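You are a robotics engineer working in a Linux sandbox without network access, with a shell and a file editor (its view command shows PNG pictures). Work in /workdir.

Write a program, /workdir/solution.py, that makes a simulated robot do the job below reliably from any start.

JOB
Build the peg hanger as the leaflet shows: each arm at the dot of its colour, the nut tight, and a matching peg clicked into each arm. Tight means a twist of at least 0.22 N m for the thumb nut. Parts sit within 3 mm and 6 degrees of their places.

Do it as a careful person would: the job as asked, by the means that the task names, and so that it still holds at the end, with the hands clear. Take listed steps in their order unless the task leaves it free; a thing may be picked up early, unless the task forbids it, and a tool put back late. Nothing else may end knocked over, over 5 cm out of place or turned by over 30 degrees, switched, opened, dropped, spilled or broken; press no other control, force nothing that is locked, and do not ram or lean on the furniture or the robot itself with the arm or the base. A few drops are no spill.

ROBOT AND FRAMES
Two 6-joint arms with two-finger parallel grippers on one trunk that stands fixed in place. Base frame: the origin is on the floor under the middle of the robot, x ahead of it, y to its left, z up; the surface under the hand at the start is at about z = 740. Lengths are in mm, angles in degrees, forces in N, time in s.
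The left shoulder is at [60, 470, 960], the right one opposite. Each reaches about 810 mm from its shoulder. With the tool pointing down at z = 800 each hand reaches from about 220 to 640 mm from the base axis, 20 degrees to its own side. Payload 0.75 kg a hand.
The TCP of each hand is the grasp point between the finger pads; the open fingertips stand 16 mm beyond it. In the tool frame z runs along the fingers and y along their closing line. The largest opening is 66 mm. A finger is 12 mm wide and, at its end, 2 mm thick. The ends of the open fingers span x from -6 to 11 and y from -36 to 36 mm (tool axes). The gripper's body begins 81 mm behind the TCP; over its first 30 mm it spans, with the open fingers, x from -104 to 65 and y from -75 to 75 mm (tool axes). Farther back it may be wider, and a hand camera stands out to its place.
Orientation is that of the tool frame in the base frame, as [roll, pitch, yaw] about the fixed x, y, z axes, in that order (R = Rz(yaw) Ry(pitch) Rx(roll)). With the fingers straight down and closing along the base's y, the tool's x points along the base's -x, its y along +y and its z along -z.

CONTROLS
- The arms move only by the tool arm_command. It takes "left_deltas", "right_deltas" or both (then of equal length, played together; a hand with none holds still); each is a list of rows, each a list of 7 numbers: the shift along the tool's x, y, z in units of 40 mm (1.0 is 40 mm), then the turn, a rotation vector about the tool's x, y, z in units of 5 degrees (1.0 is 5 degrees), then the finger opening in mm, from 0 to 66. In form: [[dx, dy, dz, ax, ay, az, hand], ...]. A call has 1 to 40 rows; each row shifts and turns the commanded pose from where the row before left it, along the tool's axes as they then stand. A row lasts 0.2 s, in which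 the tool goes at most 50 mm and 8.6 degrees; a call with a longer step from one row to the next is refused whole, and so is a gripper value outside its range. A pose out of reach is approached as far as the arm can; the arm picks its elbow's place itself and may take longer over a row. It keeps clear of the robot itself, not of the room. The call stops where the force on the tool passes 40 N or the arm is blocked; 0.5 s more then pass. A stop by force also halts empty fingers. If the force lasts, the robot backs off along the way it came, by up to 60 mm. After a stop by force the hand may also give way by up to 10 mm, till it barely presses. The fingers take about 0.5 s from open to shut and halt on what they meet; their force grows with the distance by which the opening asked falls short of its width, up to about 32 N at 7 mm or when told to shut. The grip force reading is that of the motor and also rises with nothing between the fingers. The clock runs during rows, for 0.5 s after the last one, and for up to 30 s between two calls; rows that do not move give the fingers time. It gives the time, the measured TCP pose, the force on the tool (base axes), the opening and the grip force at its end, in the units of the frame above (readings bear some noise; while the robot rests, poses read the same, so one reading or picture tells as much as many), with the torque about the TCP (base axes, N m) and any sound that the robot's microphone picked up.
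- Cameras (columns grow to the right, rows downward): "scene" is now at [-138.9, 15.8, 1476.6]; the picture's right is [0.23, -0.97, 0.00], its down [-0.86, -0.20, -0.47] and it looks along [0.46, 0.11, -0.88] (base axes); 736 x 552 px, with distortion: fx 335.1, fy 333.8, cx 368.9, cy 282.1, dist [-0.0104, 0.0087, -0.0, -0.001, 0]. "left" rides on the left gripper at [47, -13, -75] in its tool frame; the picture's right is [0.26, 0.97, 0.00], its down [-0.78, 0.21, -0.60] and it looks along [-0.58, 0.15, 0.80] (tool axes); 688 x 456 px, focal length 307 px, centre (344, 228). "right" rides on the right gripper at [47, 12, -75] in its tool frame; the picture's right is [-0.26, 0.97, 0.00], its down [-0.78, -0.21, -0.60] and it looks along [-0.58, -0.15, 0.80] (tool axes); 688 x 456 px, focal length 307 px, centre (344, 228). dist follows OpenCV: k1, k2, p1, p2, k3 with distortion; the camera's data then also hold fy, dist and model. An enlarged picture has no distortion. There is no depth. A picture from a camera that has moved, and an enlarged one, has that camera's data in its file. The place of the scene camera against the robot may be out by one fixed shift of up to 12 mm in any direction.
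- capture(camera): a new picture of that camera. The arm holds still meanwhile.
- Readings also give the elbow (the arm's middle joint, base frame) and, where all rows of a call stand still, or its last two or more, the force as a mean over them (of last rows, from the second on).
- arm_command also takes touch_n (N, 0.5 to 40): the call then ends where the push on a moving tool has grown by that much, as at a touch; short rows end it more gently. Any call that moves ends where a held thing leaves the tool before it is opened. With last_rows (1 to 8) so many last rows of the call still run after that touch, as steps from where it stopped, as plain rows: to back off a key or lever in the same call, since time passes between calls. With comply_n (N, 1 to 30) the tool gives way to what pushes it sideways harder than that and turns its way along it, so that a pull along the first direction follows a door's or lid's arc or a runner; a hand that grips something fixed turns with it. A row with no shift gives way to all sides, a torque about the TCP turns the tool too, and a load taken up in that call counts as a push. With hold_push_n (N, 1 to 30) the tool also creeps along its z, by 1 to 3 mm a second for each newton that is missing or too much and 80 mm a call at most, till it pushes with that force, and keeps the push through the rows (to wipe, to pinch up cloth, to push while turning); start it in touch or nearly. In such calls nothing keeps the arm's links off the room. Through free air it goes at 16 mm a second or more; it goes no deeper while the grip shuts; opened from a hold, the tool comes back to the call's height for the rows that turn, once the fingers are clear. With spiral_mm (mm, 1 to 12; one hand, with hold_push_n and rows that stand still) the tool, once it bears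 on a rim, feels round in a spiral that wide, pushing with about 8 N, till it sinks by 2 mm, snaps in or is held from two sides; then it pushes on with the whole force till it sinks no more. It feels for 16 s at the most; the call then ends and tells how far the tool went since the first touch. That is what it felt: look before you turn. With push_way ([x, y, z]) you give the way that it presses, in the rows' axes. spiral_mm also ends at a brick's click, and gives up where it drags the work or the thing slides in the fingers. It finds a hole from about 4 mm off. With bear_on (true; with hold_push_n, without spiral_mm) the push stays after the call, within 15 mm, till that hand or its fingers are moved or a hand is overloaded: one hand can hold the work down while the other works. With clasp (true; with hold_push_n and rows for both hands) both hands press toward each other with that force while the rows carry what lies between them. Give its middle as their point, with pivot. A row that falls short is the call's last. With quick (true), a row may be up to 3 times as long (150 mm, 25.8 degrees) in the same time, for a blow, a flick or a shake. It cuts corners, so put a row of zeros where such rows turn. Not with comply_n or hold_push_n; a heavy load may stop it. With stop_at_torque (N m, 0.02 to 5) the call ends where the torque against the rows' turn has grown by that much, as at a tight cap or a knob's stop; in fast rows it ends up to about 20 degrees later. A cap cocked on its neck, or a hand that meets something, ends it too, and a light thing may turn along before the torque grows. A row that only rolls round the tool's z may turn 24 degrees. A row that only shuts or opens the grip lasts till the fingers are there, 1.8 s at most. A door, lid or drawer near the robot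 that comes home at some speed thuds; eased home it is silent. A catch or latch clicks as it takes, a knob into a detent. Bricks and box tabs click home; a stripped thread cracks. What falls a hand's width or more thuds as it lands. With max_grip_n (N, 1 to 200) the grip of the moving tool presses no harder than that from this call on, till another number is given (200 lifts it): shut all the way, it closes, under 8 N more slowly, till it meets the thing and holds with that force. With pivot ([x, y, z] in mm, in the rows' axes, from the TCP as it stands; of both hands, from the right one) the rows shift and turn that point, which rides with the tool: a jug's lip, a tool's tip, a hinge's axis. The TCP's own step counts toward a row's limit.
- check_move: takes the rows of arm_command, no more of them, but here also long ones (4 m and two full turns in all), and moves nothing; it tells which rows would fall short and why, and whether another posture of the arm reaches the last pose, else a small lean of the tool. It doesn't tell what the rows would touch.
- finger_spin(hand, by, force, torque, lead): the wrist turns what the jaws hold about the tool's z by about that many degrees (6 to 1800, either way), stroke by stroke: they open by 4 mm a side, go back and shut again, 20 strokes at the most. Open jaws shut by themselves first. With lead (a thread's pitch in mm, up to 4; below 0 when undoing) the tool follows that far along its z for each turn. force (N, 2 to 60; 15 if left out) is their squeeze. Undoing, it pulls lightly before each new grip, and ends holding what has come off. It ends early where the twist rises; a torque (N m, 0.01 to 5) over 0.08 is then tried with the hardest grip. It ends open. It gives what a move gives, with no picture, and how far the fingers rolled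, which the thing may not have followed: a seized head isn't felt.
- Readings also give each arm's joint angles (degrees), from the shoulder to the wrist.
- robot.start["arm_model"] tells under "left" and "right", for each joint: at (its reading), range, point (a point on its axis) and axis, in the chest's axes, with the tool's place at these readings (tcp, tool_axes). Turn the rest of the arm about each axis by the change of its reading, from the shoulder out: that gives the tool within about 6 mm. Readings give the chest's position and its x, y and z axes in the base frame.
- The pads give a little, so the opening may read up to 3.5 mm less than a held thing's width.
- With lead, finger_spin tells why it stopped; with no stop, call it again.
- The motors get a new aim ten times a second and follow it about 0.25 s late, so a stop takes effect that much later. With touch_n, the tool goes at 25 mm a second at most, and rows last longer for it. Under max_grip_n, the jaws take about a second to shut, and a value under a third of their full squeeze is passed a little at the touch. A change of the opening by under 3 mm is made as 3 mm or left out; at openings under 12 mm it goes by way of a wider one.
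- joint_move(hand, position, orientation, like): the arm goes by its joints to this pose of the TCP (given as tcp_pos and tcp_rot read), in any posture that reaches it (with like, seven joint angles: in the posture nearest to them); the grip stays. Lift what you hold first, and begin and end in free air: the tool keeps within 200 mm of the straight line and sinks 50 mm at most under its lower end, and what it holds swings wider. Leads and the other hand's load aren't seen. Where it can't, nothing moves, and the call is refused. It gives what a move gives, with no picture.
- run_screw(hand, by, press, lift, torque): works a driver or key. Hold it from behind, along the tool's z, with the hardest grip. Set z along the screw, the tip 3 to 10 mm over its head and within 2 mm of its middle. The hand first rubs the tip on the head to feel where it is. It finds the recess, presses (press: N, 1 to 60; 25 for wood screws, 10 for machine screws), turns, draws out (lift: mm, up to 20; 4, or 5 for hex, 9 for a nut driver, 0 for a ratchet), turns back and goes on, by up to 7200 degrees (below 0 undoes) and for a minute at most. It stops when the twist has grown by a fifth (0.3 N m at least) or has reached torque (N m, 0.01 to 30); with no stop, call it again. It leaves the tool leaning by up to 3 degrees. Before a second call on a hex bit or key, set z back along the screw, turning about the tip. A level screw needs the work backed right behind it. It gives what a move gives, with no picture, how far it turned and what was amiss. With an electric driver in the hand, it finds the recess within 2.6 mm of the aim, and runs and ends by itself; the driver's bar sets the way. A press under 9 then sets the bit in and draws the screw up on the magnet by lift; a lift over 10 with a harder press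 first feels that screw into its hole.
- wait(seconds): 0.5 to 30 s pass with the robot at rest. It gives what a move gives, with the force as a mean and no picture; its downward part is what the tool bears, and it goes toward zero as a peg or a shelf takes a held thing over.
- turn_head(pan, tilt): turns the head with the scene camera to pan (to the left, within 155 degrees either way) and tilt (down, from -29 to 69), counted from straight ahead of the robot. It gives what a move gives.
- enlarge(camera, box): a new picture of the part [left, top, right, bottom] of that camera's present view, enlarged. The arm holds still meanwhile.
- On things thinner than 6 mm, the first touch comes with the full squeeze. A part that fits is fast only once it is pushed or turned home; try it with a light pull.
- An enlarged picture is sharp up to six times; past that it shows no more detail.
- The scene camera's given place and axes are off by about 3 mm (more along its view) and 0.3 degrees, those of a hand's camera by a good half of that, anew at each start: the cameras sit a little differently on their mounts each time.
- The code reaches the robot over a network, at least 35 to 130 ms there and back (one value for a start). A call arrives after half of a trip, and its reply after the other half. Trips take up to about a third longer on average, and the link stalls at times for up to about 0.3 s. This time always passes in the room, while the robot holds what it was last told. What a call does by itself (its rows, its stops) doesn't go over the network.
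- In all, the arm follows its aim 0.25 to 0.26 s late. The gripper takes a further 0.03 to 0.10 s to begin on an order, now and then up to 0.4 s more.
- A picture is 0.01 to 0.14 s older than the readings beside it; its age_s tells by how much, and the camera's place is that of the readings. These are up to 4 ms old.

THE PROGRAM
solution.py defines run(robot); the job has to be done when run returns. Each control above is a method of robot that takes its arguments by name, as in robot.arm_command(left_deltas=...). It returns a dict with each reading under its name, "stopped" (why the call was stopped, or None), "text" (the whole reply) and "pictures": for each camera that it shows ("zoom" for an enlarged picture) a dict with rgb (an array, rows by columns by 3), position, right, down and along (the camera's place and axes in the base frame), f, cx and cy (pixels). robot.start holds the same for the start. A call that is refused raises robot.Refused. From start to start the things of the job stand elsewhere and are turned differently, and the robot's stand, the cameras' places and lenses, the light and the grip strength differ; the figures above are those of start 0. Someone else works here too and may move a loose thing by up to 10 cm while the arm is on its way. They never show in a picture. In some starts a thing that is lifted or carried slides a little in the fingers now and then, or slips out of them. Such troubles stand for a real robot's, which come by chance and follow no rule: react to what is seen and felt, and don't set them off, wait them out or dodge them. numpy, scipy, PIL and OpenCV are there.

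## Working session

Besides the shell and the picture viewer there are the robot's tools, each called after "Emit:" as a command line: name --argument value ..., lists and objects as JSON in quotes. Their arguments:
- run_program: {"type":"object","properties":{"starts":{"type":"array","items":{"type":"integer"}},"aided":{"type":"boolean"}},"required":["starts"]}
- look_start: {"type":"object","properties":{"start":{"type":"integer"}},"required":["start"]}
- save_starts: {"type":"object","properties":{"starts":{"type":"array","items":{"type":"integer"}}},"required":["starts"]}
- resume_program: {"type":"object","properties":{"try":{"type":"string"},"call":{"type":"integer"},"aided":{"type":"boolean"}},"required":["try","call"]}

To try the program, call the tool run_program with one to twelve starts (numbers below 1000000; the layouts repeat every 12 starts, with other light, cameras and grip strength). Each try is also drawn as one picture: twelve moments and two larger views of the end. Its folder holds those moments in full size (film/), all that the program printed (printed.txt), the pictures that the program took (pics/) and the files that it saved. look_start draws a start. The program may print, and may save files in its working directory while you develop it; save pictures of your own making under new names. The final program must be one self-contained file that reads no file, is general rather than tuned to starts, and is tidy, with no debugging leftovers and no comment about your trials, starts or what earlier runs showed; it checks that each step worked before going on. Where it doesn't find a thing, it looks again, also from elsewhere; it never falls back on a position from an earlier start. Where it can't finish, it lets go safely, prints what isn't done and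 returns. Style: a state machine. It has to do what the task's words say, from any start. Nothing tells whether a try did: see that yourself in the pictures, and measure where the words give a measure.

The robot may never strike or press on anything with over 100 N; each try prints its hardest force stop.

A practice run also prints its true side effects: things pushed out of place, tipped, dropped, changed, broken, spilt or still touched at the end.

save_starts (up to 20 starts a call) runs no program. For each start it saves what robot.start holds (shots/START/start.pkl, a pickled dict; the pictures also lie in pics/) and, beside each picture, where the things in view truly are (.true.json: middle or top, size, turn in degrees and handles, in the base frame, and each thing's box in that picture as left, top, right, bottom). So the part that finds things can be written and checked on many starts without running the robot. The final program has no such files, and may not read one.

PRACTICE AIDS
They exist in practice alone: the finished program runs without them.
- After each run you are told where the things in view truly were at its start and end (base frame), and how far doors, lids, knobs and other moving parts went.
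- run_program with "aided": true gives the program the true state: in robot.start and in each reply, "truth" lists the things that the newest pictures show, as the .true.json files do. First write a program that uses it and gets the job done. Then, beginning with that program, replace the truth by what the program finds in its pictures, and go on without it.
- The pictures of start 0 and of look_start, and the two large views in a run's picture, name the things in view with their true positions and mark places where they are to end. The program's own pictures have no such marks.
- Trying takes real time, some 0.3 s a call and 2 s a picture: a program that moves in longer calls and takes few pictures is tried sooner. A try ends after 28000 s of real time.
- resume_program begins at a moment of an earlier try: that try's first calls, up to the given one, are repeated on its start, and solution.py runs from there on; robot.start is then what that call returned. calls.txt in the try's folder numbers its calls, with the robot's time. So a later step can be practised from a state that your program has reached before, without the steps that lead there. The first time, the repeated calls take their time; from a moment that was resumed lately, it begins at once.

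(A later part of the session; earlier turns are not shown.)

View /workdir/m1.png

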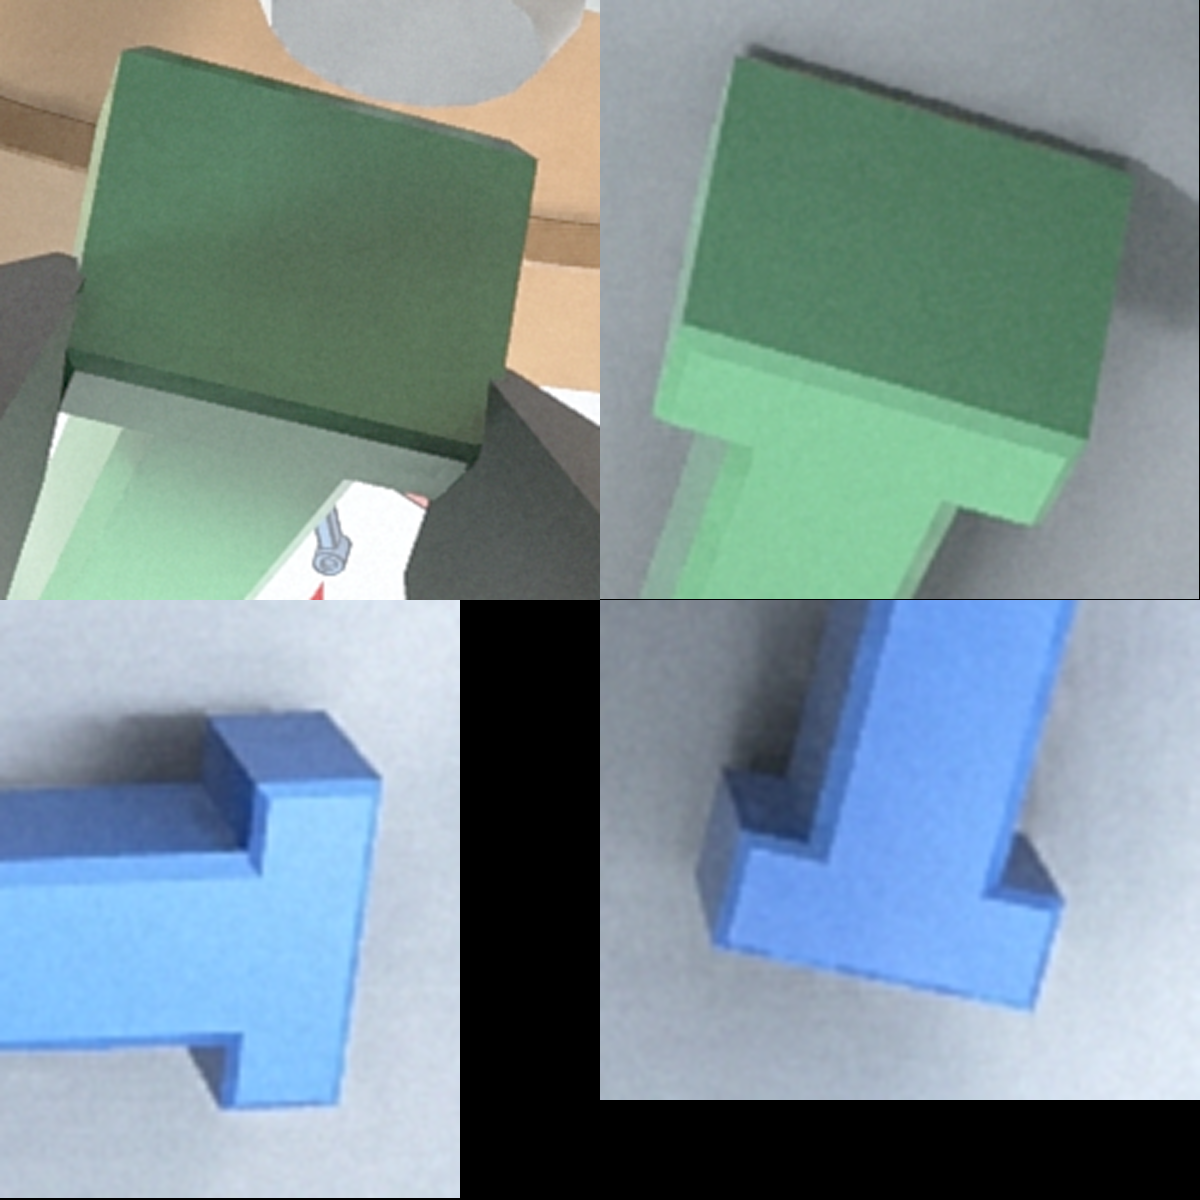

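```bash
cd /workdir && ls -la . src dev runs | head -120 && wc -l src/*.py && cat src/00_head.py src/10_vision.py
```

```text
.:
total 9132
drwxr-xr-x  9 agent agent    4096 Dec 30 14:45 .
drwxr-xr-x 22 root  root     4096 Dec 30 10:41 ..
drwxr-xr-x  2 agent agent    4096 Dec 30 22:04 __pycache__
drwxr-xr-x  2 agent agent    4096 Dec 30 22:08 dev
-rw-r--r--  1 agent agent 1107951 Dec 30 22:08 m1.png
-rw-r--r--  1 agent agent 1723657 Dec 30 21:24 m2.png
-rw-r--r--  1 agent agent 1814503 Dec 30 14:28 m3.png
-rw-r--r--  1 agent agent 4578517 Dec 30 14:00 m_scene.png
drwxr-xr-x  2 agent agent    4096 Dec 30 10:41 pics
drwxr-xr-x 26 agent agent    4096 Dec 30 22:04 runs
drwxr-xr-x 14 agent agent    4096 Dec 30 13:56 shots
-rw-r--r--  1 agent agent   82920 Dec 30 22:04 solution.py
drwxr-xr-x  2 agent agent    4096 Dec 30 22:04 src
drwxr-xr-x  3 agent agent    4096 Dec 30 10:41 start0

dev:
total 208
drwxr-xr-x 2 agent agent 4096 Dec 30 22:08 .
drwxr-xr-x 9 agent agent 4096 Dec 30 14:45 ..
-rw-r--r-- 1 agent agent 2933 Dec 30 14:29 ba0.py
-rw-r--r-- 1 agent agent 5805 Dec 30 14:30 base0.py
-rw-r--r-- 1 agent agent 1315 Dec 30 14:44 cal_arm.py
-rw-r--r-- 1 agent agent 1181 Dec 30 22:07 cal_arm2.py
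-rw-r--r-- 1 agent agent 1891 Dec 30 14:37 cal_hub.py
-rw-r--r-- 1 agent agent 1353 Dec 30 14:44 cal_hub2.py
-rw-r--r-- 1 agent agent 2033 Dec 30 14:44 cal_peg.py
-rw-r--r-- 1 agent agent  897 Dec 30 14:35 col0.py
-rw-r--r-- 1 agent agent 5364 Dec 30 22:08 common.py
-rw-r--r-- 1 agent agent  586 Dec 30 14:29 crop.py
-rw-r--r-- 1 agent agent 1784 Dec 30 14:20 e1.py
-rw-r--r-- 1 agent agent 2533 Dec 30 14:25 e2.py
-rw-r--r-- 1 agent agent 2254 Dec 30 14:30 e3.py
-rw-r--r-- 1 agent agent 4782 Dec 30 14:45 e4.py
-rw-r--r-- 1 agent agent 1826 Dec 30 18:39 e5.py
-rw-r--r-- 1 agent agent 2510 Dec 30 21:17 e6.py
-rw-r--r-- 1 agent agent  445 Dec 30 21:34 e7.py
-rw-r--r-- 1 agent agent  503 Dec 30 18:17 fr0.py
-rw-r--r-- 1 agent agent  837 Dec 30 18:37 fr1.py
-rw-r--r-- 1 agent agent  790 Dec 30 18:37 fr2.py
-rw-r--r-- 1 agent agent 1281 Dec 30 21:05 fr3.py
-rw-r--r-- 1 agent agent  855 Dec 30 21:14 fr4.py
-rw-r--r-- 1 agent agent 1283 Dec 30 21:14 fr5.py
-rw-r--r-- 1 agent agent  696 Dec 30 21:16 fr6.py
-rw-r--r-- 1 agent agent 1357 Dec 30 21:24 g1.py
-rw-r--r-- 1 agent agent 2088 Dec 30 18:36 kin1.py
-rw-r--r-- 1 agent agent  675 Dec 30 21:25 kin1b.py
-rw-r--r-- 1 agent agent 1307 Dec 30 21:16 kin2.py
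-rw-r--r-- 1 agent agent 1305 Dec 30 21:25 kin3.py
-rw-r--r-- 1 agent agent 1716 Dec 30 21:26 kin4.py
-rwxr-xr-x 1 agent agent  227 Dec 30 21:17 mk.sh
-rw-r--r-- 1 agent agent  593 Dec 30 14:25 mont.py
-rw-r--r-- 1 agent agent 1446 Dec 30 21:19 rec.py
-rw-r--r-- 1 agent agent  703 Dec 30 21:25 replay.py
-rw-r--r-- 1 agent agent  944 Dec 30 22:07 show.py
-rw-r--r-- 1 agent agent  196 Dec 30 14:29 sx0.pkl
-rw-r--r-- 1 agent agent   85 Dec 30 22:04 t1.py
-rw-r--r-- 1 agent agent 3878 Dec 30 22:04 trace.py
-rw-r--r-- 1 agent agent  552 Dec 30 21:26 v12.py
-rw-r--r-- 1 agent agent  397 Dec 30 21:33 v13.py
-rw-r--r-- 1 agent agent  424 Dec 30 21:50 v14.py
-rw-r--r-- 1 agent agent  408 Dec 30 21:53 v15.py
-rw-r--r-- 1 agent agent 1551 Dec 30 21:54 v16.py
-rw-r--r-- 1 agent agent 2008 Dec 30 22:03 v17.py
-rw-r--r-- 1 agent agent  714 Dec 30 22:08 v18.py
-rw-r--r-- 1 agent agent  522 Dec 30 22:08 v19.py
-rw-r--r-- 1 agent agent 3136 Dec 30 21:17 x0.py

runs:
total 104
drwxr-xr-x 26 agent agent 4096 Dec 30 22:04 .
drwxr-xr-x  9 agent agent 4096 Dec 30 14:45 ..
drwxr-xr-x  4 agent agent 4096 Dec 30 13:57 002_start0
drwxr-xr-x  4 agent agent 4096 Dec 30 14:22 003_start0
drwxr-xr-x  4 agent agent 4096 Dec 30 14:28 004_start0
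drwxr-xr-x  4 agent agent 4096 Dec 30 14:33 005_start0
drwxr-xr-x  4 agent agent 4096 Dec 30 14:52 006_start0
drwxr-xr-x  4 agent agent 4096 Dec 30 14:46 006_start3
drwxr-xr-x  4 agent agent 4096 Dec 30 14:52 006_start9
drwxr-xr-x  4 agent agent 4096 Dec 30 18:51 007_start0
drwxr-xr-x  4 agent agent 4096 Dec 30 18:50 007_start9
drwxr-xr-x  4 agent agent 4096 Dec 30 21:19 008_start0
drwxr-xr-x  4 agent agent 4096 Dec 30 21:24 009_start0
drwxr-xr-x  4 agent agent 4096 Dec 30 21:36 010_start12
drwxr-xr-x  4 agent agent 4096 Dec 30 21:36 010_start13
drwxr-xr-x  4 agent agent 4096 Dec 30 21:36 010_start14
drwxr-xr-x  4 agent agent 4096 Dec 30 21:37 010_start15
drwxr-xr-x  4 agent agent 4096 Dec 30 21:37 010_start16
drwxr-xr-x  4 agent agent 4096 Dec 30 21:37 010_start17
drwxr-xr-x  4 agent agent 4096 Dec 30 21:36 010_start18
drwxr-xr-x  4 agent agent 4096 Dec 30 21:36 010_start19
drwxr-xr-x  4 agent agent 4096 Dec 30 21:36 010_start20
drwxr-xr-x  4 agent agent 4096 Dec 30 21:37 010_start21
drwxr-xr-x  4 agent agent 4096 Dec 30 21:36 010_start22
drwxr-xr-x  4 agent agent 4096 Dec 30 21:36 010_start23
drwxr-xr-x  4 agent agent 4096 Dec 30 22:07 011_start0

src:
total 108
drwxr-xr-x 2 agent agent  4096 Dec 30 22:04 .
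drwxr-xr-x 9 agent agent  4096 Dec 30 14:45 ..
-rw-r--r-- 1 agent agent  2687 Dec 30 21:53 00_head.py
-rw-r--r-- 1 agent agent 15718 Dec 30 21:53 10_vision.py
-rw-r--r-- 1 agent agent  2545 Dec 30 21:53 15_gripper.py
-rw-r--r-- 1 agent agent  6142 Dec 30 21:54 20_parts.py
-rw-r--r-- 1 agent agent  1763 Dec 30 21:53 25_room.py
-rw-r--r-- 1 agent agent  4297 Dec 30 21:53 30_links.py
-rw-r--r-- 1 agent agent  7067 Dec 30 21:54 35_finding.py
-rw-r--r-- 1 agent agent 11146 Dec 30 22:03 40_hand.py
-rw-r--r-- 1 agent agent  4240 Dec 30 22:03 45_eyes.py
-rw-r--r-- 1 agent agent  8112 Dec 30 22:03 50_planning.py
-rw-r--r-- 1 agent agent  4881 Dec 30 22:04 60_world.py
-rw-r--r-- 1 agent agent  8913 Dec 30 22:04 70_job.py
  124 src/00_head.py
  314 src/10_vision.py
   57 src/15_gripper.py
  140 src/20_parts.py
   33 src/25_room.py
   81 src/30_links.py
  132 src/35_finding.py
  229 src/40_hand.py
   79 src/45_eyes.py
  156 src/50_planning.py
   89 src/60_world.py
  193 src/70_job.py
 1627 total
"""Build the peg hanger with two soft arms, guided by model-based vision."""
import copy
import itertools

import cv2
import numpy as np
from scipy.optimize import least_squares
from scipy.spatial import ConvexHull
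from scipy.spatial.transform import Rotation


# ---------------------------------------------------------------- rigid motions (mm, degrees)

def sin(angle):
    return np.sin(np.radians(angle))


def cos(angle):
    return np.cos(np.radians(angle))


def wrap(angle):
    return (angle + 180) % 360 - 180


def bearing(v):
    return np.degrees(np.arctan2(v[1], v[0]))


def norm(v):
    return float(np.linalg.norm(v))


def unit(v):
    return np.asarray(v, float) / np.maximum(np.linalg.norm(v, axis=-1, keepdims=True), 1e-9)


def angle_between(a, b):
    return np.degrees(np.arccos(np.clip(unit(a) @ unit(b), -1, 1)))


def rot(vector):
    return cv2.Rodrigues(np.radians(np.asarray(vector, float)))[0]


def unrot(matrix):
    return np.degrees(Rotation.from_matrix(matrix).as_rotvec())


def rot_x(angle):
    return rot([angle, 0, 0])


def rot_y(angle):
    return rot([0, angle, 0])


def rot_z(angle):
    return rot([0, 0, angle])


def pose(rotation=None, position=(0, 0, 0)):
    frame = np.eye(4)
    if rotation is not None:
        frame[:3, :3] = rotation
    frame[:3, 3] = position
    return frame


def inverse(frame):
    return pose(frame[:3, :3].T, -frame[:3, :3].T @ frame[:3, 3])


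def apply(frame, points):
    return np.asarray(points, float) @ frame[:3, :3].T + frame[:3, 3]


def apply_all(frames, points):
    return points @ np.swapaxes(frames[:, :3, :3], 1, 2) + frames[:, None, :3, 3]


def shifted(frame, shift):
    return pose(frame[:3, :3], frame[:3, 3] + shift)


def raised(frame, height):
    return shifted(frame, (0, 0, height))


def twist(frame):
    """Shift and rotation vector of a small motion."""
    return np.r_[frame[:3, 3], unrot(frame[:3, :3])]


def untwist(vector):
    return pose(rot(vector[3:]), vector[:3])


def heading(frame):
    return bearing(frame[:3, 0])


def lean_of(frame):
    return angle_between(frame[:3, 2], UP)


def upright(yaw, position):
    return pose(rot_z(yaw), position)


def turn_onto(a, b):
    """The smallest rotation that takes direction a to direction b."""
    return rot(unit(np.cross(a, b)) * angle_between(a, b))


def about(frame, sigmas):
    """The covariance of a part's pose whose six errors are independent in a frame given in the part's axes."""
    axes = frame[:3, :3]
    carry = np.block([[axes, np.radians(np.cross(frame[:3, 3], axes.T).T)], [np.zeros((3, 3)), axes]])
    return carry @ np.diag(np.square(sigmas)) @ carry.T


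UP = np.array([0.0, 0.0, 1.0])


# ---------------------------------------------------------------- pictures

def ramp(value, low, high):
    return np.clip((value - low) / (high - low), 0, 1)


def colour_map(rgb, colour):
    """How surely each pixel has the named colour, from 0 to 1."""
    hsv = cv2.cvtColor(rgb, cv2.COLOR_RGB2HSV)
    hue, saturation, value = hsv[..., 0], hsv[..., 1], hsv[..., 2]
    if colour == "dark":
        return ramp(value / np.percentile(value[::4, ::4], 65), 0.7, 0.56) * ramp(saturation, 0.4, 0.3)
    low, high, least = HUES[colour]
    off_centre = np.abs(wrap(hue - (low + high) / 2)) - (high - low) / 2
    if colour == "yellow":
        saturation = saturation * np.minimum(hue, 60) / 60
    return ramp(off_centre, 3, -3) * ramp(saturation, least - 0.05, least + 0.05) * ramp(saturation * value, 10, 18)


HUES = {"red": (-18, 15, 0.33), "yellow": (39, 72, 0.345), "green": (82, 162, 0.26),
        "teal": (166, 198, 0.33), "blue": (202, 242, 0.32)}


class View:
    """A picture with its pinhole camera; `frame` is the camera's pose in the base frame."""

    def __init__(self, picture):
        self.rgb = cv2.GaussianBlur(picture["rgb"].astype(np.float32), (0, 0), 0.7)
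        self.height, self.width = self.rgb.shape[:2]
        self.focal = np.array([picture["f"], picture.get("fy", picture["f"])], float)
        self.centre = np.array([picture["cx"], picture["cy"]], float) - 0.5
        axes = np.column_stack([picture["right"], picture["down"], picture["along"]])
        self.frame = pose(Rotation.from_matrix(axes).as_matrix(), picture["position"])
        self.maps = {}

    def map(self, colour):
        if colour not in self.maps:
            self.maps[colour] = colour_map(self.rgb, colour).astype(np.float32)
        return self.maps[colour]

    def pixels(self, points):
        local = apply(inverse(self.frame), points)
        return self.centre + self.focal * local[..., :2] / np.maximum(local[..., 2:], 1)

    def rays(self, pixels):
        flat = (np.asarray(pixels, float) - self.centre) / self.focal
        return np.concatenate([flat, np.ones_like(flat[..., :1])], -1) @ self.frame[:3, :3].T

    def on_plane(self, pixels, height):
        rays = self.rays(pixels)
        return self.eye + rays * (height - self.eye[2]) / np.minimum(rays[..., 2:], -1e-3)

    def inside(self, pixels, border=3):
        return np.all((pixels > border) & (pixels < np.array([self.width, self.height]) - 1 - border), -1)

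    def scale(self, point):
        """Pixels per millimetre at a point."""
        return self.focal[0] / max((point - self.eye) @ self.frame[:3, 2], 20)

    @property
    def eye(self):
        return self.frame[:3, 3]


def sample(image, pixels):
    pixels = pixels.astype(np.float32)
    return cv2.remap(image, pixels[..., 0], pixels[..., 1], cv2.INTER_LINEAR, borderMode=cv2.BORDER_REPLICATE)


# ---------------------------------------------------------------- shapes

class Solid:
    """A convex body, with points along its edges."""

    def __init__(self, corners, spacing=1.5):
        self.corners = np.asarray(corners, float)
        hull = ConvexHull(self.corners)
        self.planes = np.unique(hull.equations.round(5), axis=0)
        self.triangles = self.corners[hull.simplices]
        rows = []
        for face, (triangle, others) in enumerate(zip(hull.simplices, hull.neighbors)):
            for skipped, other in enumerate(others):
                first, second = hull.equations[face, :3], hull.equations[other, :3]
                if other > face and first @ second < 0.9999:
                    a, b = self.corners[np.delete(triangle, skipped)]
                    count = max(1, round(norm(b - a) / spacing))
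                    rows += [[a + (b - a) * (i + 0.5) / count, unit(b - a), first, second] for i in range(count)]
        self.edges = np.array(rows)

    def entry(self, eye, points):
        """Where each ray from the eye through a point enters the body (1 = at the point, inf = never)."""
        slopes = (points - eye) @ self.planes[:, :3].T
        slopes = np.where(np.abs(slopes) < 1e-9, 1e-9, slopes)
        crossings = -(self.planes[:, :3] @ eye + self.planes[:, 3]) / slopes
        enter = np.where(slopes < 0, crossings, -np.inf).max(1)
        leave = np.where(slopes > 0, crossings, np.inf).min(1)
        return np.where((enter < leave) & (leave > 0), enter, np.inf)

    def distance(self, points):
        """A lower bound of each point's distance from the body; negative inside."""
        return (points @ self.planes[:, :3].T + self.planes[:, 3]).max(-1)


def circle(radius, height, centre=(0, 0), count=24):
    angles = np.arange(count) * 360 / count
    return np.column_stack([centre[0] + radius * cos(angles), centre[1] + radius * sin(angles), np.full(count, height)])


def lathe(profile, centre=(0, 0), count=24):
    """A round body through the given (radius, height) pairs."""
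    return Solid(np.vstack([circle(radius, height, centre, count) for radius, height in profile]))


def box(xs, ys, zs, bevel=0.0):
    corners = np.array(list(itertools.product(xs, ys, zs)), float)
    inward = np.sign(corners.mean(0) - corners) * bevel
    return Solid(np.vstack([corners + inward * keep for keep in ([0, 1, 1], [1, 0, 1], [1, 1, 0])]))


def skin(solids, spacing):
    """Points spread over the surface of some bodies."""
    points = []
    for triangle in np.vstack([solid.triangles for solid in solids]):
        count = int(np.linalg.norm(triangle - np.roll(triangle, 1, 0), axis=1).max() / spacing) + 1
        first, second = np.triu_indices(count + 1)
        points.append(np.column_stack([first, second - first, count - second]) @ triangle / count)
    points = np.vstack([solid.corners for solid in solids] + points)
    return points[np.unique(np.round(points / spacing), axis=0, return_index=True)[1]]


class Mark:
    """A closed level outline on a shape: a patch of a colour, or (colour None) any step in brightness."""

    def __init__(self, points, colour):
        self.points, self.colour = points, colour
        self.tangents = unit(np.roll(points, -1, 0) - np.roll(points, 1, 0))
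        self.outward = np.cross(self.tangents, UP)


class Shape:
    """Convex bodies of one colour (None: their outline is not looked for) and the marks on them."""

    def __init__(self, solids, colour=None, marks=()):
        self.solids, self.colour, self.marks = solids, colour, list(marks)
        self.corners = np.vstack([solid.corners for solid in solids])
        self.middle = (self.corners.min(0) + self.corners.max(0)) / 2
        self.radius = np.linalg.norm(self.corners - self.middle, axis=1).max()

    def hides(self, eye, points, depth=1.0):
        hidden = np.zeros(len(points), bool)
        near = np.linalg.norm(np.cross(unit(points - eye), self.middle - eye), axis=1) < self.radius
        if near.any():
            hidden[near] = np.any([solid.entry(eye, points[near]) < depth for solid in self.solids], 0)
        return hidden

    def distance(self, points):
        return np.min([solid.distance(points) for solid in self.solids], 0)

    def outlines(self, eye):
        """The visible outlines, each as points, tangents, outward directions and the colour inside."""
        found = []
        if self.colour:
            edges = np.vstack([solid.edges for solid in self.solids])
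            sight = edges[:, 0] - eye
            edges = edges[(edges[:, 2] * sight).sum(1) * (edges[:, 3] * sight).sum(1) < 0]
            outward = unit(np.cross(edges[:, 1], edges[:, 0] - eye))
            outward *= np.sign((outward * (edges[:, 2] + edges[:, 3])).sum(1))[:, None]
            free = ~(self.hides(eye, edges[:, 0] + 0.15 * outward, 1e9) | self.hides(eye, edges[:, 0] + 0.7 * outward, 1e9))
            found.append((edges[free, 0], edges[free, 1], outward[free], self.colour))
        for mark in self.marks:
            if eye[2] > mark.points[0, 2]:
                free = ~self.hides(eye, mark.points + 0.4 * mark.outward + 0.15 * UP)
                found.append((mark.points[free], mark.tangents[free], mark.outward[free], mark.colour))
        return found


def covered(view, points, blockers):
    """Which base-frame points lie behind one of the (shape, pose) pairs."""
    hidden = np.zeros(len(points), bool)
    for shape, frame in blockers:
        into = inverse(frame)
        hidden |= shape.hides(apply(into, view.eye), apply(into, points))
    return hidden


# ---------------------------------------------------------------- fitting a shape to a picture

def find_edges(view, pixels, normals, colour, reach):
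    """Search along each normal for the edge; returns its offset in pixels and whether there was one."""
    half = 4
    steps = np.arange(-reach - half, reach + half + 1)
    track = pixels[:, None] + normals[:, None] * steps[None, :, None]
    rgb = sample(view.rgb, track)
    middle = np.arange(half, len(steps) - half)
    if colour in HUES:
        value = sample(view.map(colour), track)
        strength = sum(value[:, middle - k] - value[:, middle + k] for k in (1, 2, 3)) / 3
    else:
        grey = np.log(rgb.sum(-1) + 40)
        brighter = sum(grey[:, middle + k] - grey[:, middle - k] for k in (1, 2))
        strength = np.minimum(1.3 * brighter if colour == "dark" else 2.5 * np.abs(brighter), 1.5)
    best = np.argmax(strength * (1 - 0.4 * np.abs(steps[middle]) / reach), 1)
    rows = np.arange(len(pixels))
    found = strength[rows, best] > (0.55 if colour else 0.3)
    at = middle[best]
    for _ in range(2):
        window = rgb[rows[:, None], at[:, None] + np.arange(-3, 4)]
        contrast = window[:, 0] - window[:, -1]
        share = ((window - window[:, -1:]) * contrast[:, None]).sum(-1) / np.maximum((contrast ** 2).sum(-1), 1)[:, None]
        offset = steps[at] - 3.5 + np.clip(share, -0.2, 1.2).sum(1)
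        at = np.clip(np.round(offset - steps[0]).astype(int), 3, len(steps) - 4)
    return offset, found & view.inside(pixels + normals * offset[:, None])


def visible_outlines(view, shape, frame, blockers):
    """The outlines that the picture should show: points, their pixels, the pixel normals and the colour."""
    for points, tangents, outward, colour in shape.outlines(apply(inverse(frame), view.eye)):
        placed = apply(frame, points)
        pixels = view.pixels(placed)
        keep = view.inside(pixels, 5) & ((placed - view.eye) @ view.frame[:3, 2] > 10)
        keep &= ~covered(view, placed, blockers)
        if keep.any():
            points, pixels = points[keep], pixels[keep]
            along = unit(view.pixels(apply(frame, points + 0.1 * tangents[keep])) - pixels)
            normals = np.column_stack([along[:, 1], -along[:, 0]])
            outer = view.pixels(apply(frame, points + 0.1 * outward[keep])) - pixels
            yield points, pixels, normals * np.sign((normals * outer).sum(1))[:, None], colour


class Fit:
    """A fitted pose, the share of the expected outline that agrees with it, and its covariance."""

    def __init__(self, frame, share=0.0, count=0, covariance=None):
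        self.frame, self.share, self.count, self.covariance = frame, share, count, covariance

    def good(self, share=0.6, count=25):
        return self.share >= share and self.count >= count


def fit_shape(view, shape, start, prior, spread, blockers=(), reaches=(3.0, 1.5, 0.8, 0.5)):
    """Refine a pose until the shape's outlines lie on the picture's edges.

    `spread` is the uncertainty of the prior pose, as six sigmas or a covariance in the shape's axes;
    `reaches` are the search distances of the rounds in millimetres.
    """
    spread = np.asarray(spread, float)
    stiffness = np.linalg.inv(spread) if spread.ndim == 2 else np.diag(spread ** -2.0)
    frame, fit = start, Fit(start)
    scale = view.scale(apply(start, shape.middle))
    noise = 0.35 + 0.05 * scale
    for reach in reaches:
        reach = int(np.clip(reach * scale, 3, 45))
        points, targets, normals, expected = [], [], [], 0
        for local, pixels, normal, colour in visible_outlines(view, shape, frame, blockers):
            offset, found = find_edges(view, pixels, normal, colour, reach)
            points.append(local[found])
            targets.append((pixels + normal * offset[:, None])[found])
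            normals.append(normal[found])
            expected += len(local)
        if sum(map(len, points)) < 8:
            return Fit(start)
        points, targets, normals = np.vstack(points), np.vstack(targets), np.vstack(normals)

        def misses(candidate):
            return ((view.pixels(apply(candidate, points)) - targets) * normals).sum(1)

        independent = min(1.0, 30 / len(points))
        for width in np.geomspace(max(reach / 2, noise), max(reach / 8, noise), 5):
            miss = misses(frame)
            slopes = np.column_stack([(misses(frame @ untwist(step)) - miss) * 100 for step in np.eye(6) * 0.01])
            weights = independent / noise ** 2 / (1 + (miss / (1.5 * width)) ** 2) ** 2
            information = slopes.T @ (slopes * weights[:, None]) + stiffness
            pull = slopes.T @ (weights * miss) + stiffness @ twist(inverse(prior) @ frame)
            frame = frame @ untwist(-np.linalg.solve(information, pull))
        agreeing = int((np.abs(misses(frame)) < 2 * noise + 0.1 * scale).sum())
        fit = Fit(frame, agreeing / expected, agreeing, np.linalg.inv(information))
    return fit


def paint(view, items, corner=(0, 0), size=None, zoom=1.0, colour=None):
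    """A mask of the (shape, pose) pairs in a window of the picture; with a colour, of their marks of that colour."""
    mask = np.zeros((view.height, view.width) if size is None else (size[1], size[0]), np.float32)
    for shape, frame in items:
        patches = [mark.points for mark in shape.marks if mark.colour == colour] if colour else []
        for points in patches or [solid.corners for solid in shape.solids]:
            points = apply(frame, points)
            if ((points - view.eye) @ view.frame[:3, 2]).max() > 3:
                pixels = np.clip((view.pixels(points) - corner) * zoom, -3e4, 3e4)
                cv2.fillConvexPoly(mask, cv2.convexHull((pixels * 16).round().astype(np.int32)), 1, shift=4)
    return mask


def slide_search(view, shape, frame, reach, blockers=()):
    """Slide a shape across the picture by up to `reach` millimetres to where its colours are; gives pose and score."""
    middle = apply(frame, shape.middle)
    scale = view.scale(middle)
    zoom = min(1.0, 1.6 / scale)
    pixels = np.clip(view.pixels(apply(frame, shape.corners)), -100, np.array([view.width, view.height]) + 100)
    radius = int(reach * scale * zoom) + 1
    corner, size = pixels.min(0) - 4 / zoom, (np.ptp(pixels, axis=0) * zoom).astype(int) + 9
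    wide_corner, wide_size = corner - radius / zoom, size + 2 * radius
    warp = np.column_stack([np.eye(2) * zoom, -wide_corner * zoom])
    seen = 1 - paint(view, blockers, wide_corner, wide_size, zoom)
    score, area = 0, 1.0
    for colour in [shape.colour] if shape.colour else {mark.colour for mark in shape.marks}:
        mask = paint(view, [(shape, frame)], corner, size, zoom, colour)
        evidence = cv2.warpAffine(view.map(colour) - 0.35, warp, tuple(wide_size.tolist())) * seen
        score = score + cv2.matchTemplate(evidence, 1.5 * mask - 0.5 * cv2.dilate(mask, np.ones((7, 7))), cv2.TM_CCORR)
        area += mask.sum()
    steps = np.arange(-radius, radius + 1)
    _, best, _, place = cv2.minMaxLoc(score / area - 0.03 * (steps[:, None] ** 2 + steps ** 2) / radius ** 2)
    ray = view.rays(view.pixels(middle) + (np.array(place) - radius) / zoom)
    return shifted(frame, view.eye + unit(ray) * norm(middle - view.eye) - middle), best
```

```bash
cd /workdir && cat src/15_gripper.py src/20_parts.py src/25_room.py src/30_links.py
```

```text
# ---------------------------------------------------------------- the gripper, in the tool frame

PINCH = np.array([3.5, 0.0, 15.0])
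WIDEST = 66.0


def tool_axes(azimuth, tilt):
    """Fingers leaning from straight down toward an azimuth, closing level, with the camera underneath."""
    return rot_z(azimuth) @ rot_y(180 - tilt)


def finger_shape(sign):
    sections = [(16.3, -1.5, 8.5, 0, 2), (-8, -11.5, 13.8, 2.7, 13.2), (-30, -20.5, 18.5, 5.2, 23.3),
                (-47, -28, 28.5, 7.1, 27.5), (-72, -19.5, 19.5, 8.2, 28.3)]
    corners = [[(x, sign * y, z) for x in sides[:2] for y in sides[2:]] for z, *sides in sections]
    return Shape([Solid(np.vstack(corners[first:last])) for first, last in ((0, 2), (1, 3), (2, 5))])


class Gripper:
    """The bodies of one hand, and points on them for collision checks; the first `tips` are on the fingertips."""

    FINGERS = {sign: finger_shape(sign) for sign in (1, -1)}

    def __init__(self, side):
        camera = 12.5 if side == "right" else -12.5
        camera = box((42, 64), (camera - 11, camera + 11), (-93, -70))
        bulk = [box((-20, 20), (-76, 76), (-99, -72)), box((-40, 45), (-23, 23), (-135, -85)),
                box((-36, 36), (-36, 36), (-235, -135)), box((-119, -40), (-24, 24), (-140, -93))]
        self.palm = Shape([camera] + bulk)
        solids = self.FINGERS[1].solids
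        tip, rest = np.vstack([solids[0].corners, skin(solids[:1], 3.5)]), skin(solids[1:], 9)
        groups = [(tip, 1), (tip * [1, -1, 1], -1), (rest, 1), (rest * [1, -1, 1], -1),
                  (np.vstack([skin([camera], 9), skin(bulk, 19)]), 0)]
        self.points = np.vstack([points for points, _ in groups])
        self.travel = np.vstack([np.tile([0, sign / 2, 0], (len(points), 1)) for points, sign in groups])
        self.tips = 2 * len(tip)

    def cloud(self, opening):
        return self.points + opening * self.travel

    def fingers(self, tool, opening):
        return [(shape, tool @ pose(None, (0, sign * opening / 2, 0))) for sign, shape in self.FINGERS.items()]

    def bodies(self, tool, opening):
        return self.fingers(tool, opening) + [(self.palm, tool)]


class Grip:
    """A way to hold a part: `frame` is the tool's pose in the part's frame."""

    def __init__(self, point, axes, width, cost, play=12.0):
        self.frame = pose(axes, np.asarray(point, float) - axes @ PINCH)
        self.point, self.width, self.cost = np.asarray(point, float), width, cost
        self.opening = min(width + play, WIDEST)
        self.reach = 0.0


# ---------------------------------------------------------------- the parts, each in its own frame

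TABLE, RACK_TOP = 740.0, 760.0
COLOURS = ("green", "red", "blue", "yellow")

# The hub's origin is the middle of its top face; slot k points 45 k degrees from its x.
HUB_TOP = 831.0
DOT_CIRCLE, DOT_RADIUS = 16.8, 4.65
STUD_TOP = 28.0
SLOT = np.array([24.35, 0.0, -14.0])
STAND_RADIUS, STAND_FLOOR, STAND_RIM = 127.0, -18.0, -13.0


def hub_shape(colours):
    core = Solid(apply(upright(22.5, (0, 0, 0)), np.vstack([circle(25.9, z, count=8) for z in (SLOT[2], -0.3)])))
    stud = lathe([(5.0, 0), (5.0, STUD_TOP)], count=12)
    dots = [Mark(circle(DOT_RADIUS, 0, DOT_CIRCLE * np.array([cos(45 * k), sin(45 * k)]), 16), colour)
            for k, colour in enumerate(colours)]
    return Shape([core, stud], None, dots)


def stand_shape():
    """The stand with the hub's blocks, in the hub's frame."""
    half = np.array([(31.2, 5.55), (43.3, 5.55), (43.3, 17.9), (31.2, 12.9)])
    outline = np.vstack([half, (half * [1, -1]) @ rot_z(45)[:2, :2].T])
    block = np.vstack([np.column_stack([outline, np.full(len(outline), z)]) for z in (STAND_FLOOR, -0.5)])
    sector = np.array([(radius * cos(a), radius * sin(a), z) for radius in (103.5, STAND_RADIUS)
                       for a in (0, 7.5, 15, 22.5) for z in (-33, STAND_RIM)])
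    return Shape([lathe([(STAND_RADIUS - 1, -33), (STAND_RADIUS - 1, STAND_FLOOR)], count=32)]
                 + [Solid(block @ rot_z(45 * k).T, 99) for k in range(8)]
                 + [Solid(sector @ rot_z(22.5 * k).T, 99) for k in range(16)])


def grips_about(point, across, tilts, width, cost, play=12.0):
    """Grips at a point that close along the y of the axes `across` and lean about it, with the camera either way."""
    return [Grip(point, across @ tool_axes(flip, tilt), width, cost + (0.8 if tilt < 0 else 0), play)
            for tilt in tilts for flip in (0, 180)]


class Part:
    """A loose part. `rests` are the ways it can lie, the first being the right way up."""

    shapes = {}

    def __init__(self, colour, frame=None):
        self.colour, self.frame = colour, frame
        key = (type(self), colour)
        if key not in self.shapes:
            self.shapes[key] = Shape(self.solids, colour, self.marks)
        self.shape = self.shapes[key]
        self.name = f"{colour} {type(self).__name__.lower()}"

    @property
    def middle(self):
        return apply(self.frame, self.shape.middle)

    @property
    def corners(self):
        return apply(self.frame, self.shape.corners)

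    @property
    def item(self):
        return self.shape, self.frame

    def corners_low(self, frame):
        return apply(frame, self.shape.corners)[:, 2].min()

    def laid(self, rest, yaw, place, height):
        """The pose in which it lies on a level surface with its middle over a place."""
        axes = rot_z(yaw) @ rest
        middle = axes @ self.shape.middle
        return pose(axes, (place[0] - middle[0], place[1] - middle[1], height - (self.shape.corners @ axes[2]).min()))

    def loosely(self, frame, sigmas):
        """The covariance of a pose with these errors along and about the base axes, at the part's middle."""
        return about(pose(frame[:3, :3].T, self.shape.middle), sigmas)


class Arm(Part):
    """Origin: the bottom of the head's back; x runs to the socket."""

    SOCKET = np.array([91.55, 0.0, 18.1])
    HEIGHT = 13.6
    solids = [box((0, 6.5), (-8.65, 8.65), (0, HEIGHT), 0.4), box((1, 84), (-5, 5), (0, HEIGHT), 0.4),
              lathe([(9.05, 0), (9.45, 0.4), (9.45, 17.5), (8.85, 18.1)], SOCKET[:2])]
    marks = [Mark(circle(3.5, 16.6, SOCKET[:2], 16) + 1.5 * UP, None)][:0]
    rests = [np.eye(3), rot_x(90), rot_x(-90), rot_y(-2.9) @ rot_x(180)]
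    points = skin(solids, 5)
    tip = np.array([4.0, 0.0, 0.0])
    grips = ([grip for x, cost in ((52, 0), (38, 0.5), (66, 1.2), (22, 2))
              for grip in grips_about((x, 0, 7.2), np.eye(3), range(-30, 71, 10), 10.0, cost)]
             + [Grip((3.25, 0, 12.6), tool_axes(0, tilt), 17.3, 1.5, 9) for tilt in range(24, 73, 4)]
             + [Grip((91.55, 0, 11), tool_axes(azimuth, tilt), 18.9, 4) for azimuth in range(0, 360, 15)
                for tilt in (15, 35, 48, 58) if abs(sin(azimuth)) < 0.8])


class Peg(Part):
    """Origin: under the collar; x runs across the jaws."""

    PIN = 9.0
    solids = [Solid([(sx * (half - bx), sy * (5.3 - by), z - (bz if z == 60 else 0))
                     for half, z in ((7.08, 3.1), (6.26, 47.5), (2.87, 60)) for sx in (1, -1) for sy in (1, -1)
                     for bx, by, bz in ((0.4, 0, 0.4), (0, 0.4, 0.4), (0.4, 0.4, 0))]),
              lathe([(7.6, 0), (7.6, 2.8), (6.8, 3.6)], count=20),
              lathe([(2.3, -PIN), (3.2, 1 - PIN), (3.2, 0.5)], count=12)]
    marks = []
    rests = [np.eye(3), rot_y(-2.5) @ rot_z(-90) @ rot_x(-90), rot_y(91.5)]
    points = skin(solids, 5)
    tip = np.array([0.0, 0.0, -PIN])
    grips = [Grip((0, 0, z), tool_axes(azimuth, tilt), 10.6 if azimuth % 180 == 0 else 14.3 - z / 27, cost)
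             for z, cost in ((16, 0.3), (27, 0), (43, 0.3)) for azimuth in range(0, 360, 90) for tilt in range(20, 91, 10)]


class Disc(Part):
    """Origin: the middle of its underside."""

    HEIGHT = 9.0
    solids = [lathe([(29.1, 0), (29.5, 0.4), (29.5, HEIGHT - 0.4), (29.1, HEIGHT)], count=48)]
    marks = []
    rests = [np.eye(3)]
    points = skin(solids, 6)
    tip = np.zeros(3)
    grips = [Grip((0, 0, 3.2 + 5 * sin(tilt)), tool_axes(azimuth, tilt), 59.0, tilt / 40)
             for azimuth in range(0, 360, 15) for tilt in range(0, 56, 8)]


class Nut(Part):
    """Origin: the middle of its underside; a lobe lies on its x."""

    HEIGHT = 16.0
    solids = ([lathe([(15.5, 0), (15.5, HEIGHT)], count=16)]
              + [lathe([(5, 0), (5, 16.0)], (12.3 * cos(a), 12.3 * sin(a)), 12) for a in range(0, 360, 45)])
    marks = []
    rests = [np.eye(3)]
    points = skin(solids, 6)
    tip = np.zeros(3)
    grips = [Grip((0, 0, 9), tool_axes(azimuth, tilt), 34.6, tilt / 40)
             for azimuth in range(0, 360, 45) for tilt in range(0, 56, 8)]


# ---------------------------------------------------------------- obstacles

class Room:
    """Height maps, in millimetre cells, of some (shape, pose) pairs on the table, each grown by a margin."""

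    CORNER, SIZE = np.array([100.0, -800.0]), np.array([1000, 1600])
    MARGINS = (1, 4, 14)

    def __init__(self, items):
        bodies = sorted((apply(frame, solid.corners) for shape, frame in items for solid in shape.solids),
                        key=lambda corners: corners[:, 2].max())
        self.maps = [np.full(self.SIZE, TABLE + margin, np.float32) for margin in self.MARGINS]
        for corners in bodies:
            outline = cv2.convexHull(((corners[:, :2] - self.CORNER)[:, ::-1] * 16).round().astype(np.int32))
            for heights, margin in zip(self.maps, self.MARGINS):
                top = float(corners[:, 2].max() + margin)
                cv2.fillConvexPoly(heights, outline, top, shift=4)
                cv2.polylines(heights, [outline], True, top, 2 * margin - 1, shift=4)

    def height(self, points, level=0):
        cells = np.clip((points[..., :2] - self.CORNER + 0.5).astype(int), 0, self.SIZE - 1)
        return self.maps[level][cells[..., 0], cells[..., 1]]

    def clearance(self, points, level):
        """The least height of each set of points above the map of that level."""
        return (points[..., 2] - self.height(points, level)).min(-1)

    def hand_clearance(self, gripper, tools, opening):
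        """The same for a gripper at work: its fingertips may come closer to things than the rest of it."""
        points = apply_all(np.reshape(tools, (-1, 4, 4)), gripper.cloud(opening))
        return np.minimum(self.clearance(points[:, :gripper.tips], 0), self.clearance(points[:, gripper.tips:], 1))


# ---------------------------------------------------------------- the robot's geometry

def turns(axis, angles):
    """Rotations about the y (1) or z (2) axis, one for each angle."""
    a, b = (2, 0) if axis == 1 else (0, 1)
    matrices = np.zeros(np.shape(angles) + (3, 3))
    matrices[..., axis, axis] = 1
    matrices[..., a, a] = matrices[..., b, b] = cos(angles)
    matrices[..., b, a], matrices[..., a, b] = sin(angles), -sin(angles)
    return matrices


class Links:
    """The kinematics of one arm. Joints: waist, shoulder, elbow, forearm roll, wrist bend, wrist roll."""

    UPPER_ARM = np.array([59.5, 0, 300])
    FOREARM, HAND = 300.0, 199.7
    STRAIGHT = bearing(UPPER_ARM[[2, 0]])
    LOWEST = np.array([-150, -60, STRAIGHT + 18, -160, 12, -160])
    HIGHEST = np.array([150, 66, 150, 160, 116, 160])

    def __init__(self, side):
        self.sign = -1 if side == "left" else 1
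        self.shoulder = np.array([60.0, -470.0 * self.sign, 960.0])

    def chain(self, angles):
        """The frames of the upper arm, the forearm, the wrist and the tool."""
        angles = np.asarray(angles, float)
        frames = np.zeros(angles.shape[:-1] + (4, 4, 4))
        frames[..., 3, 3] = 1
        upper = turns(2, self.sign * angles[..., 0]) @ turns(1, angles[..., 1])
        fore = upper @ turns(1, angles[..., 2])
        wrist = fore @ turns(2, self.sign * angles[..., 3]) @ turns(1, angles[..., 4])
        tool = wrist @ turns(2, self.sign * angles[..., 5])
        place = self.shoulder
        for link, (axes, step) in enumerate([(upper, 0), (fore, upper @ self.UPPER_ARM),
                                             (wrist, fore[..., 2] * self.FOREARM), (tool, tool[..., 2] * self.HAND)]):
            place = place + step
            frames[..., link, :3, :3], frames[..., link, :3, 3] = axes, place
        return frames

    def forward(self, angles):
        return self.chain(angles)[..., 3, :, :]

    def jacobian(self, angles):
        """The TCP's shift (mm) and turn (degrees) for one degree of each joint."""
        upper, fore, wrist, tool = self.chain(angles)
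        axes = np.array([self.sign * UP, upper[:3, 1], upper[:3, 1], self.sign * fore[:3, 2], wrist[:3, 1],
                         self.sign * tool[:3, 2]])
        pivots = np.array([upper, upper, fore, wrist, wrist, wrist])[:, :3, 3]
        return np.vstack([np.radians(np.cross(axes, tool[:3, 3] - pivots)).T, axes.T])

    def solve(self, frames):
        """The joint angles for tool poses, with the elbow up and a positive wrist bend; nan out of reach."""
        frames = np.asarray(frames)
        x, y, z = np.moveaxis(frames[..., :3, 3] - self.HAND * frames[..., :3, 2] - self.shoulder, -1, 0)
        upper = norm(self.UPPER_ARM)
        closing = (x * x + y * y + z * z - upper ** 2 - self.FOREARM ** 2) / (2 * upper * self.FOREARM)
        bend = np.degrees(np.arccos(np.where(np.abs(closing) < 1, closing, np.nan)))
        waist = bearing((x, y))
        shoulder = (bearing((z, np.hypot(x, y))) - self.STRAIGHT
                    - bearing((upper + self.FOREARM * cos(bend), self.FOREARM * sin(bend))))
        fore = turns(2, waist) @ turns(1, shoulder + bend + self.STRAIGHT)
        hand = np.moveaxis(np.swapaxes(fore, -1, -2) @ frames[..., :3, :3], (-2, -1), (0, 1))
        return np.stack([self.sign * waist, shoulder, bend + self.STRAIGHT, self.sign * bearing(hand[:, 2]),
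                         np.degrees(np.arccos(np.clip(hand[2, 2], -1, 1))),
                         self.sign * bearing((-hand[2, 0], hand[2, 1]))], -1)

    def room(self, angles):
        """The degrees left to the nearest joint limit; negative beyond one or out of reach."""
        return np.nan_to_num(np.minimum(angles - self.LOWEST, self.HIGHEST - angles).min(-1), nan=-90)

    def lag(self, angles, direction):
        """How far the motors' aim has to lead the joints, against gravity and friction, to move them that way."""
        upper, fore, wrist, _ = self.chain(angles)[:, :2, 3]
        load = (norm(fore - upper) * np.sign(angles[1] + self.STRAIGHT) + norm(wrist - upper)) / 1000
        middle = np.array([0, 0.07 - 2.4 * load, -0.1, 0, -0.2, 0])
        width = np.array([0.15, 0.48 + 0.9 * load, 0.45, 0.15, 0.22, 0.15])
        return middle + width * direction
```

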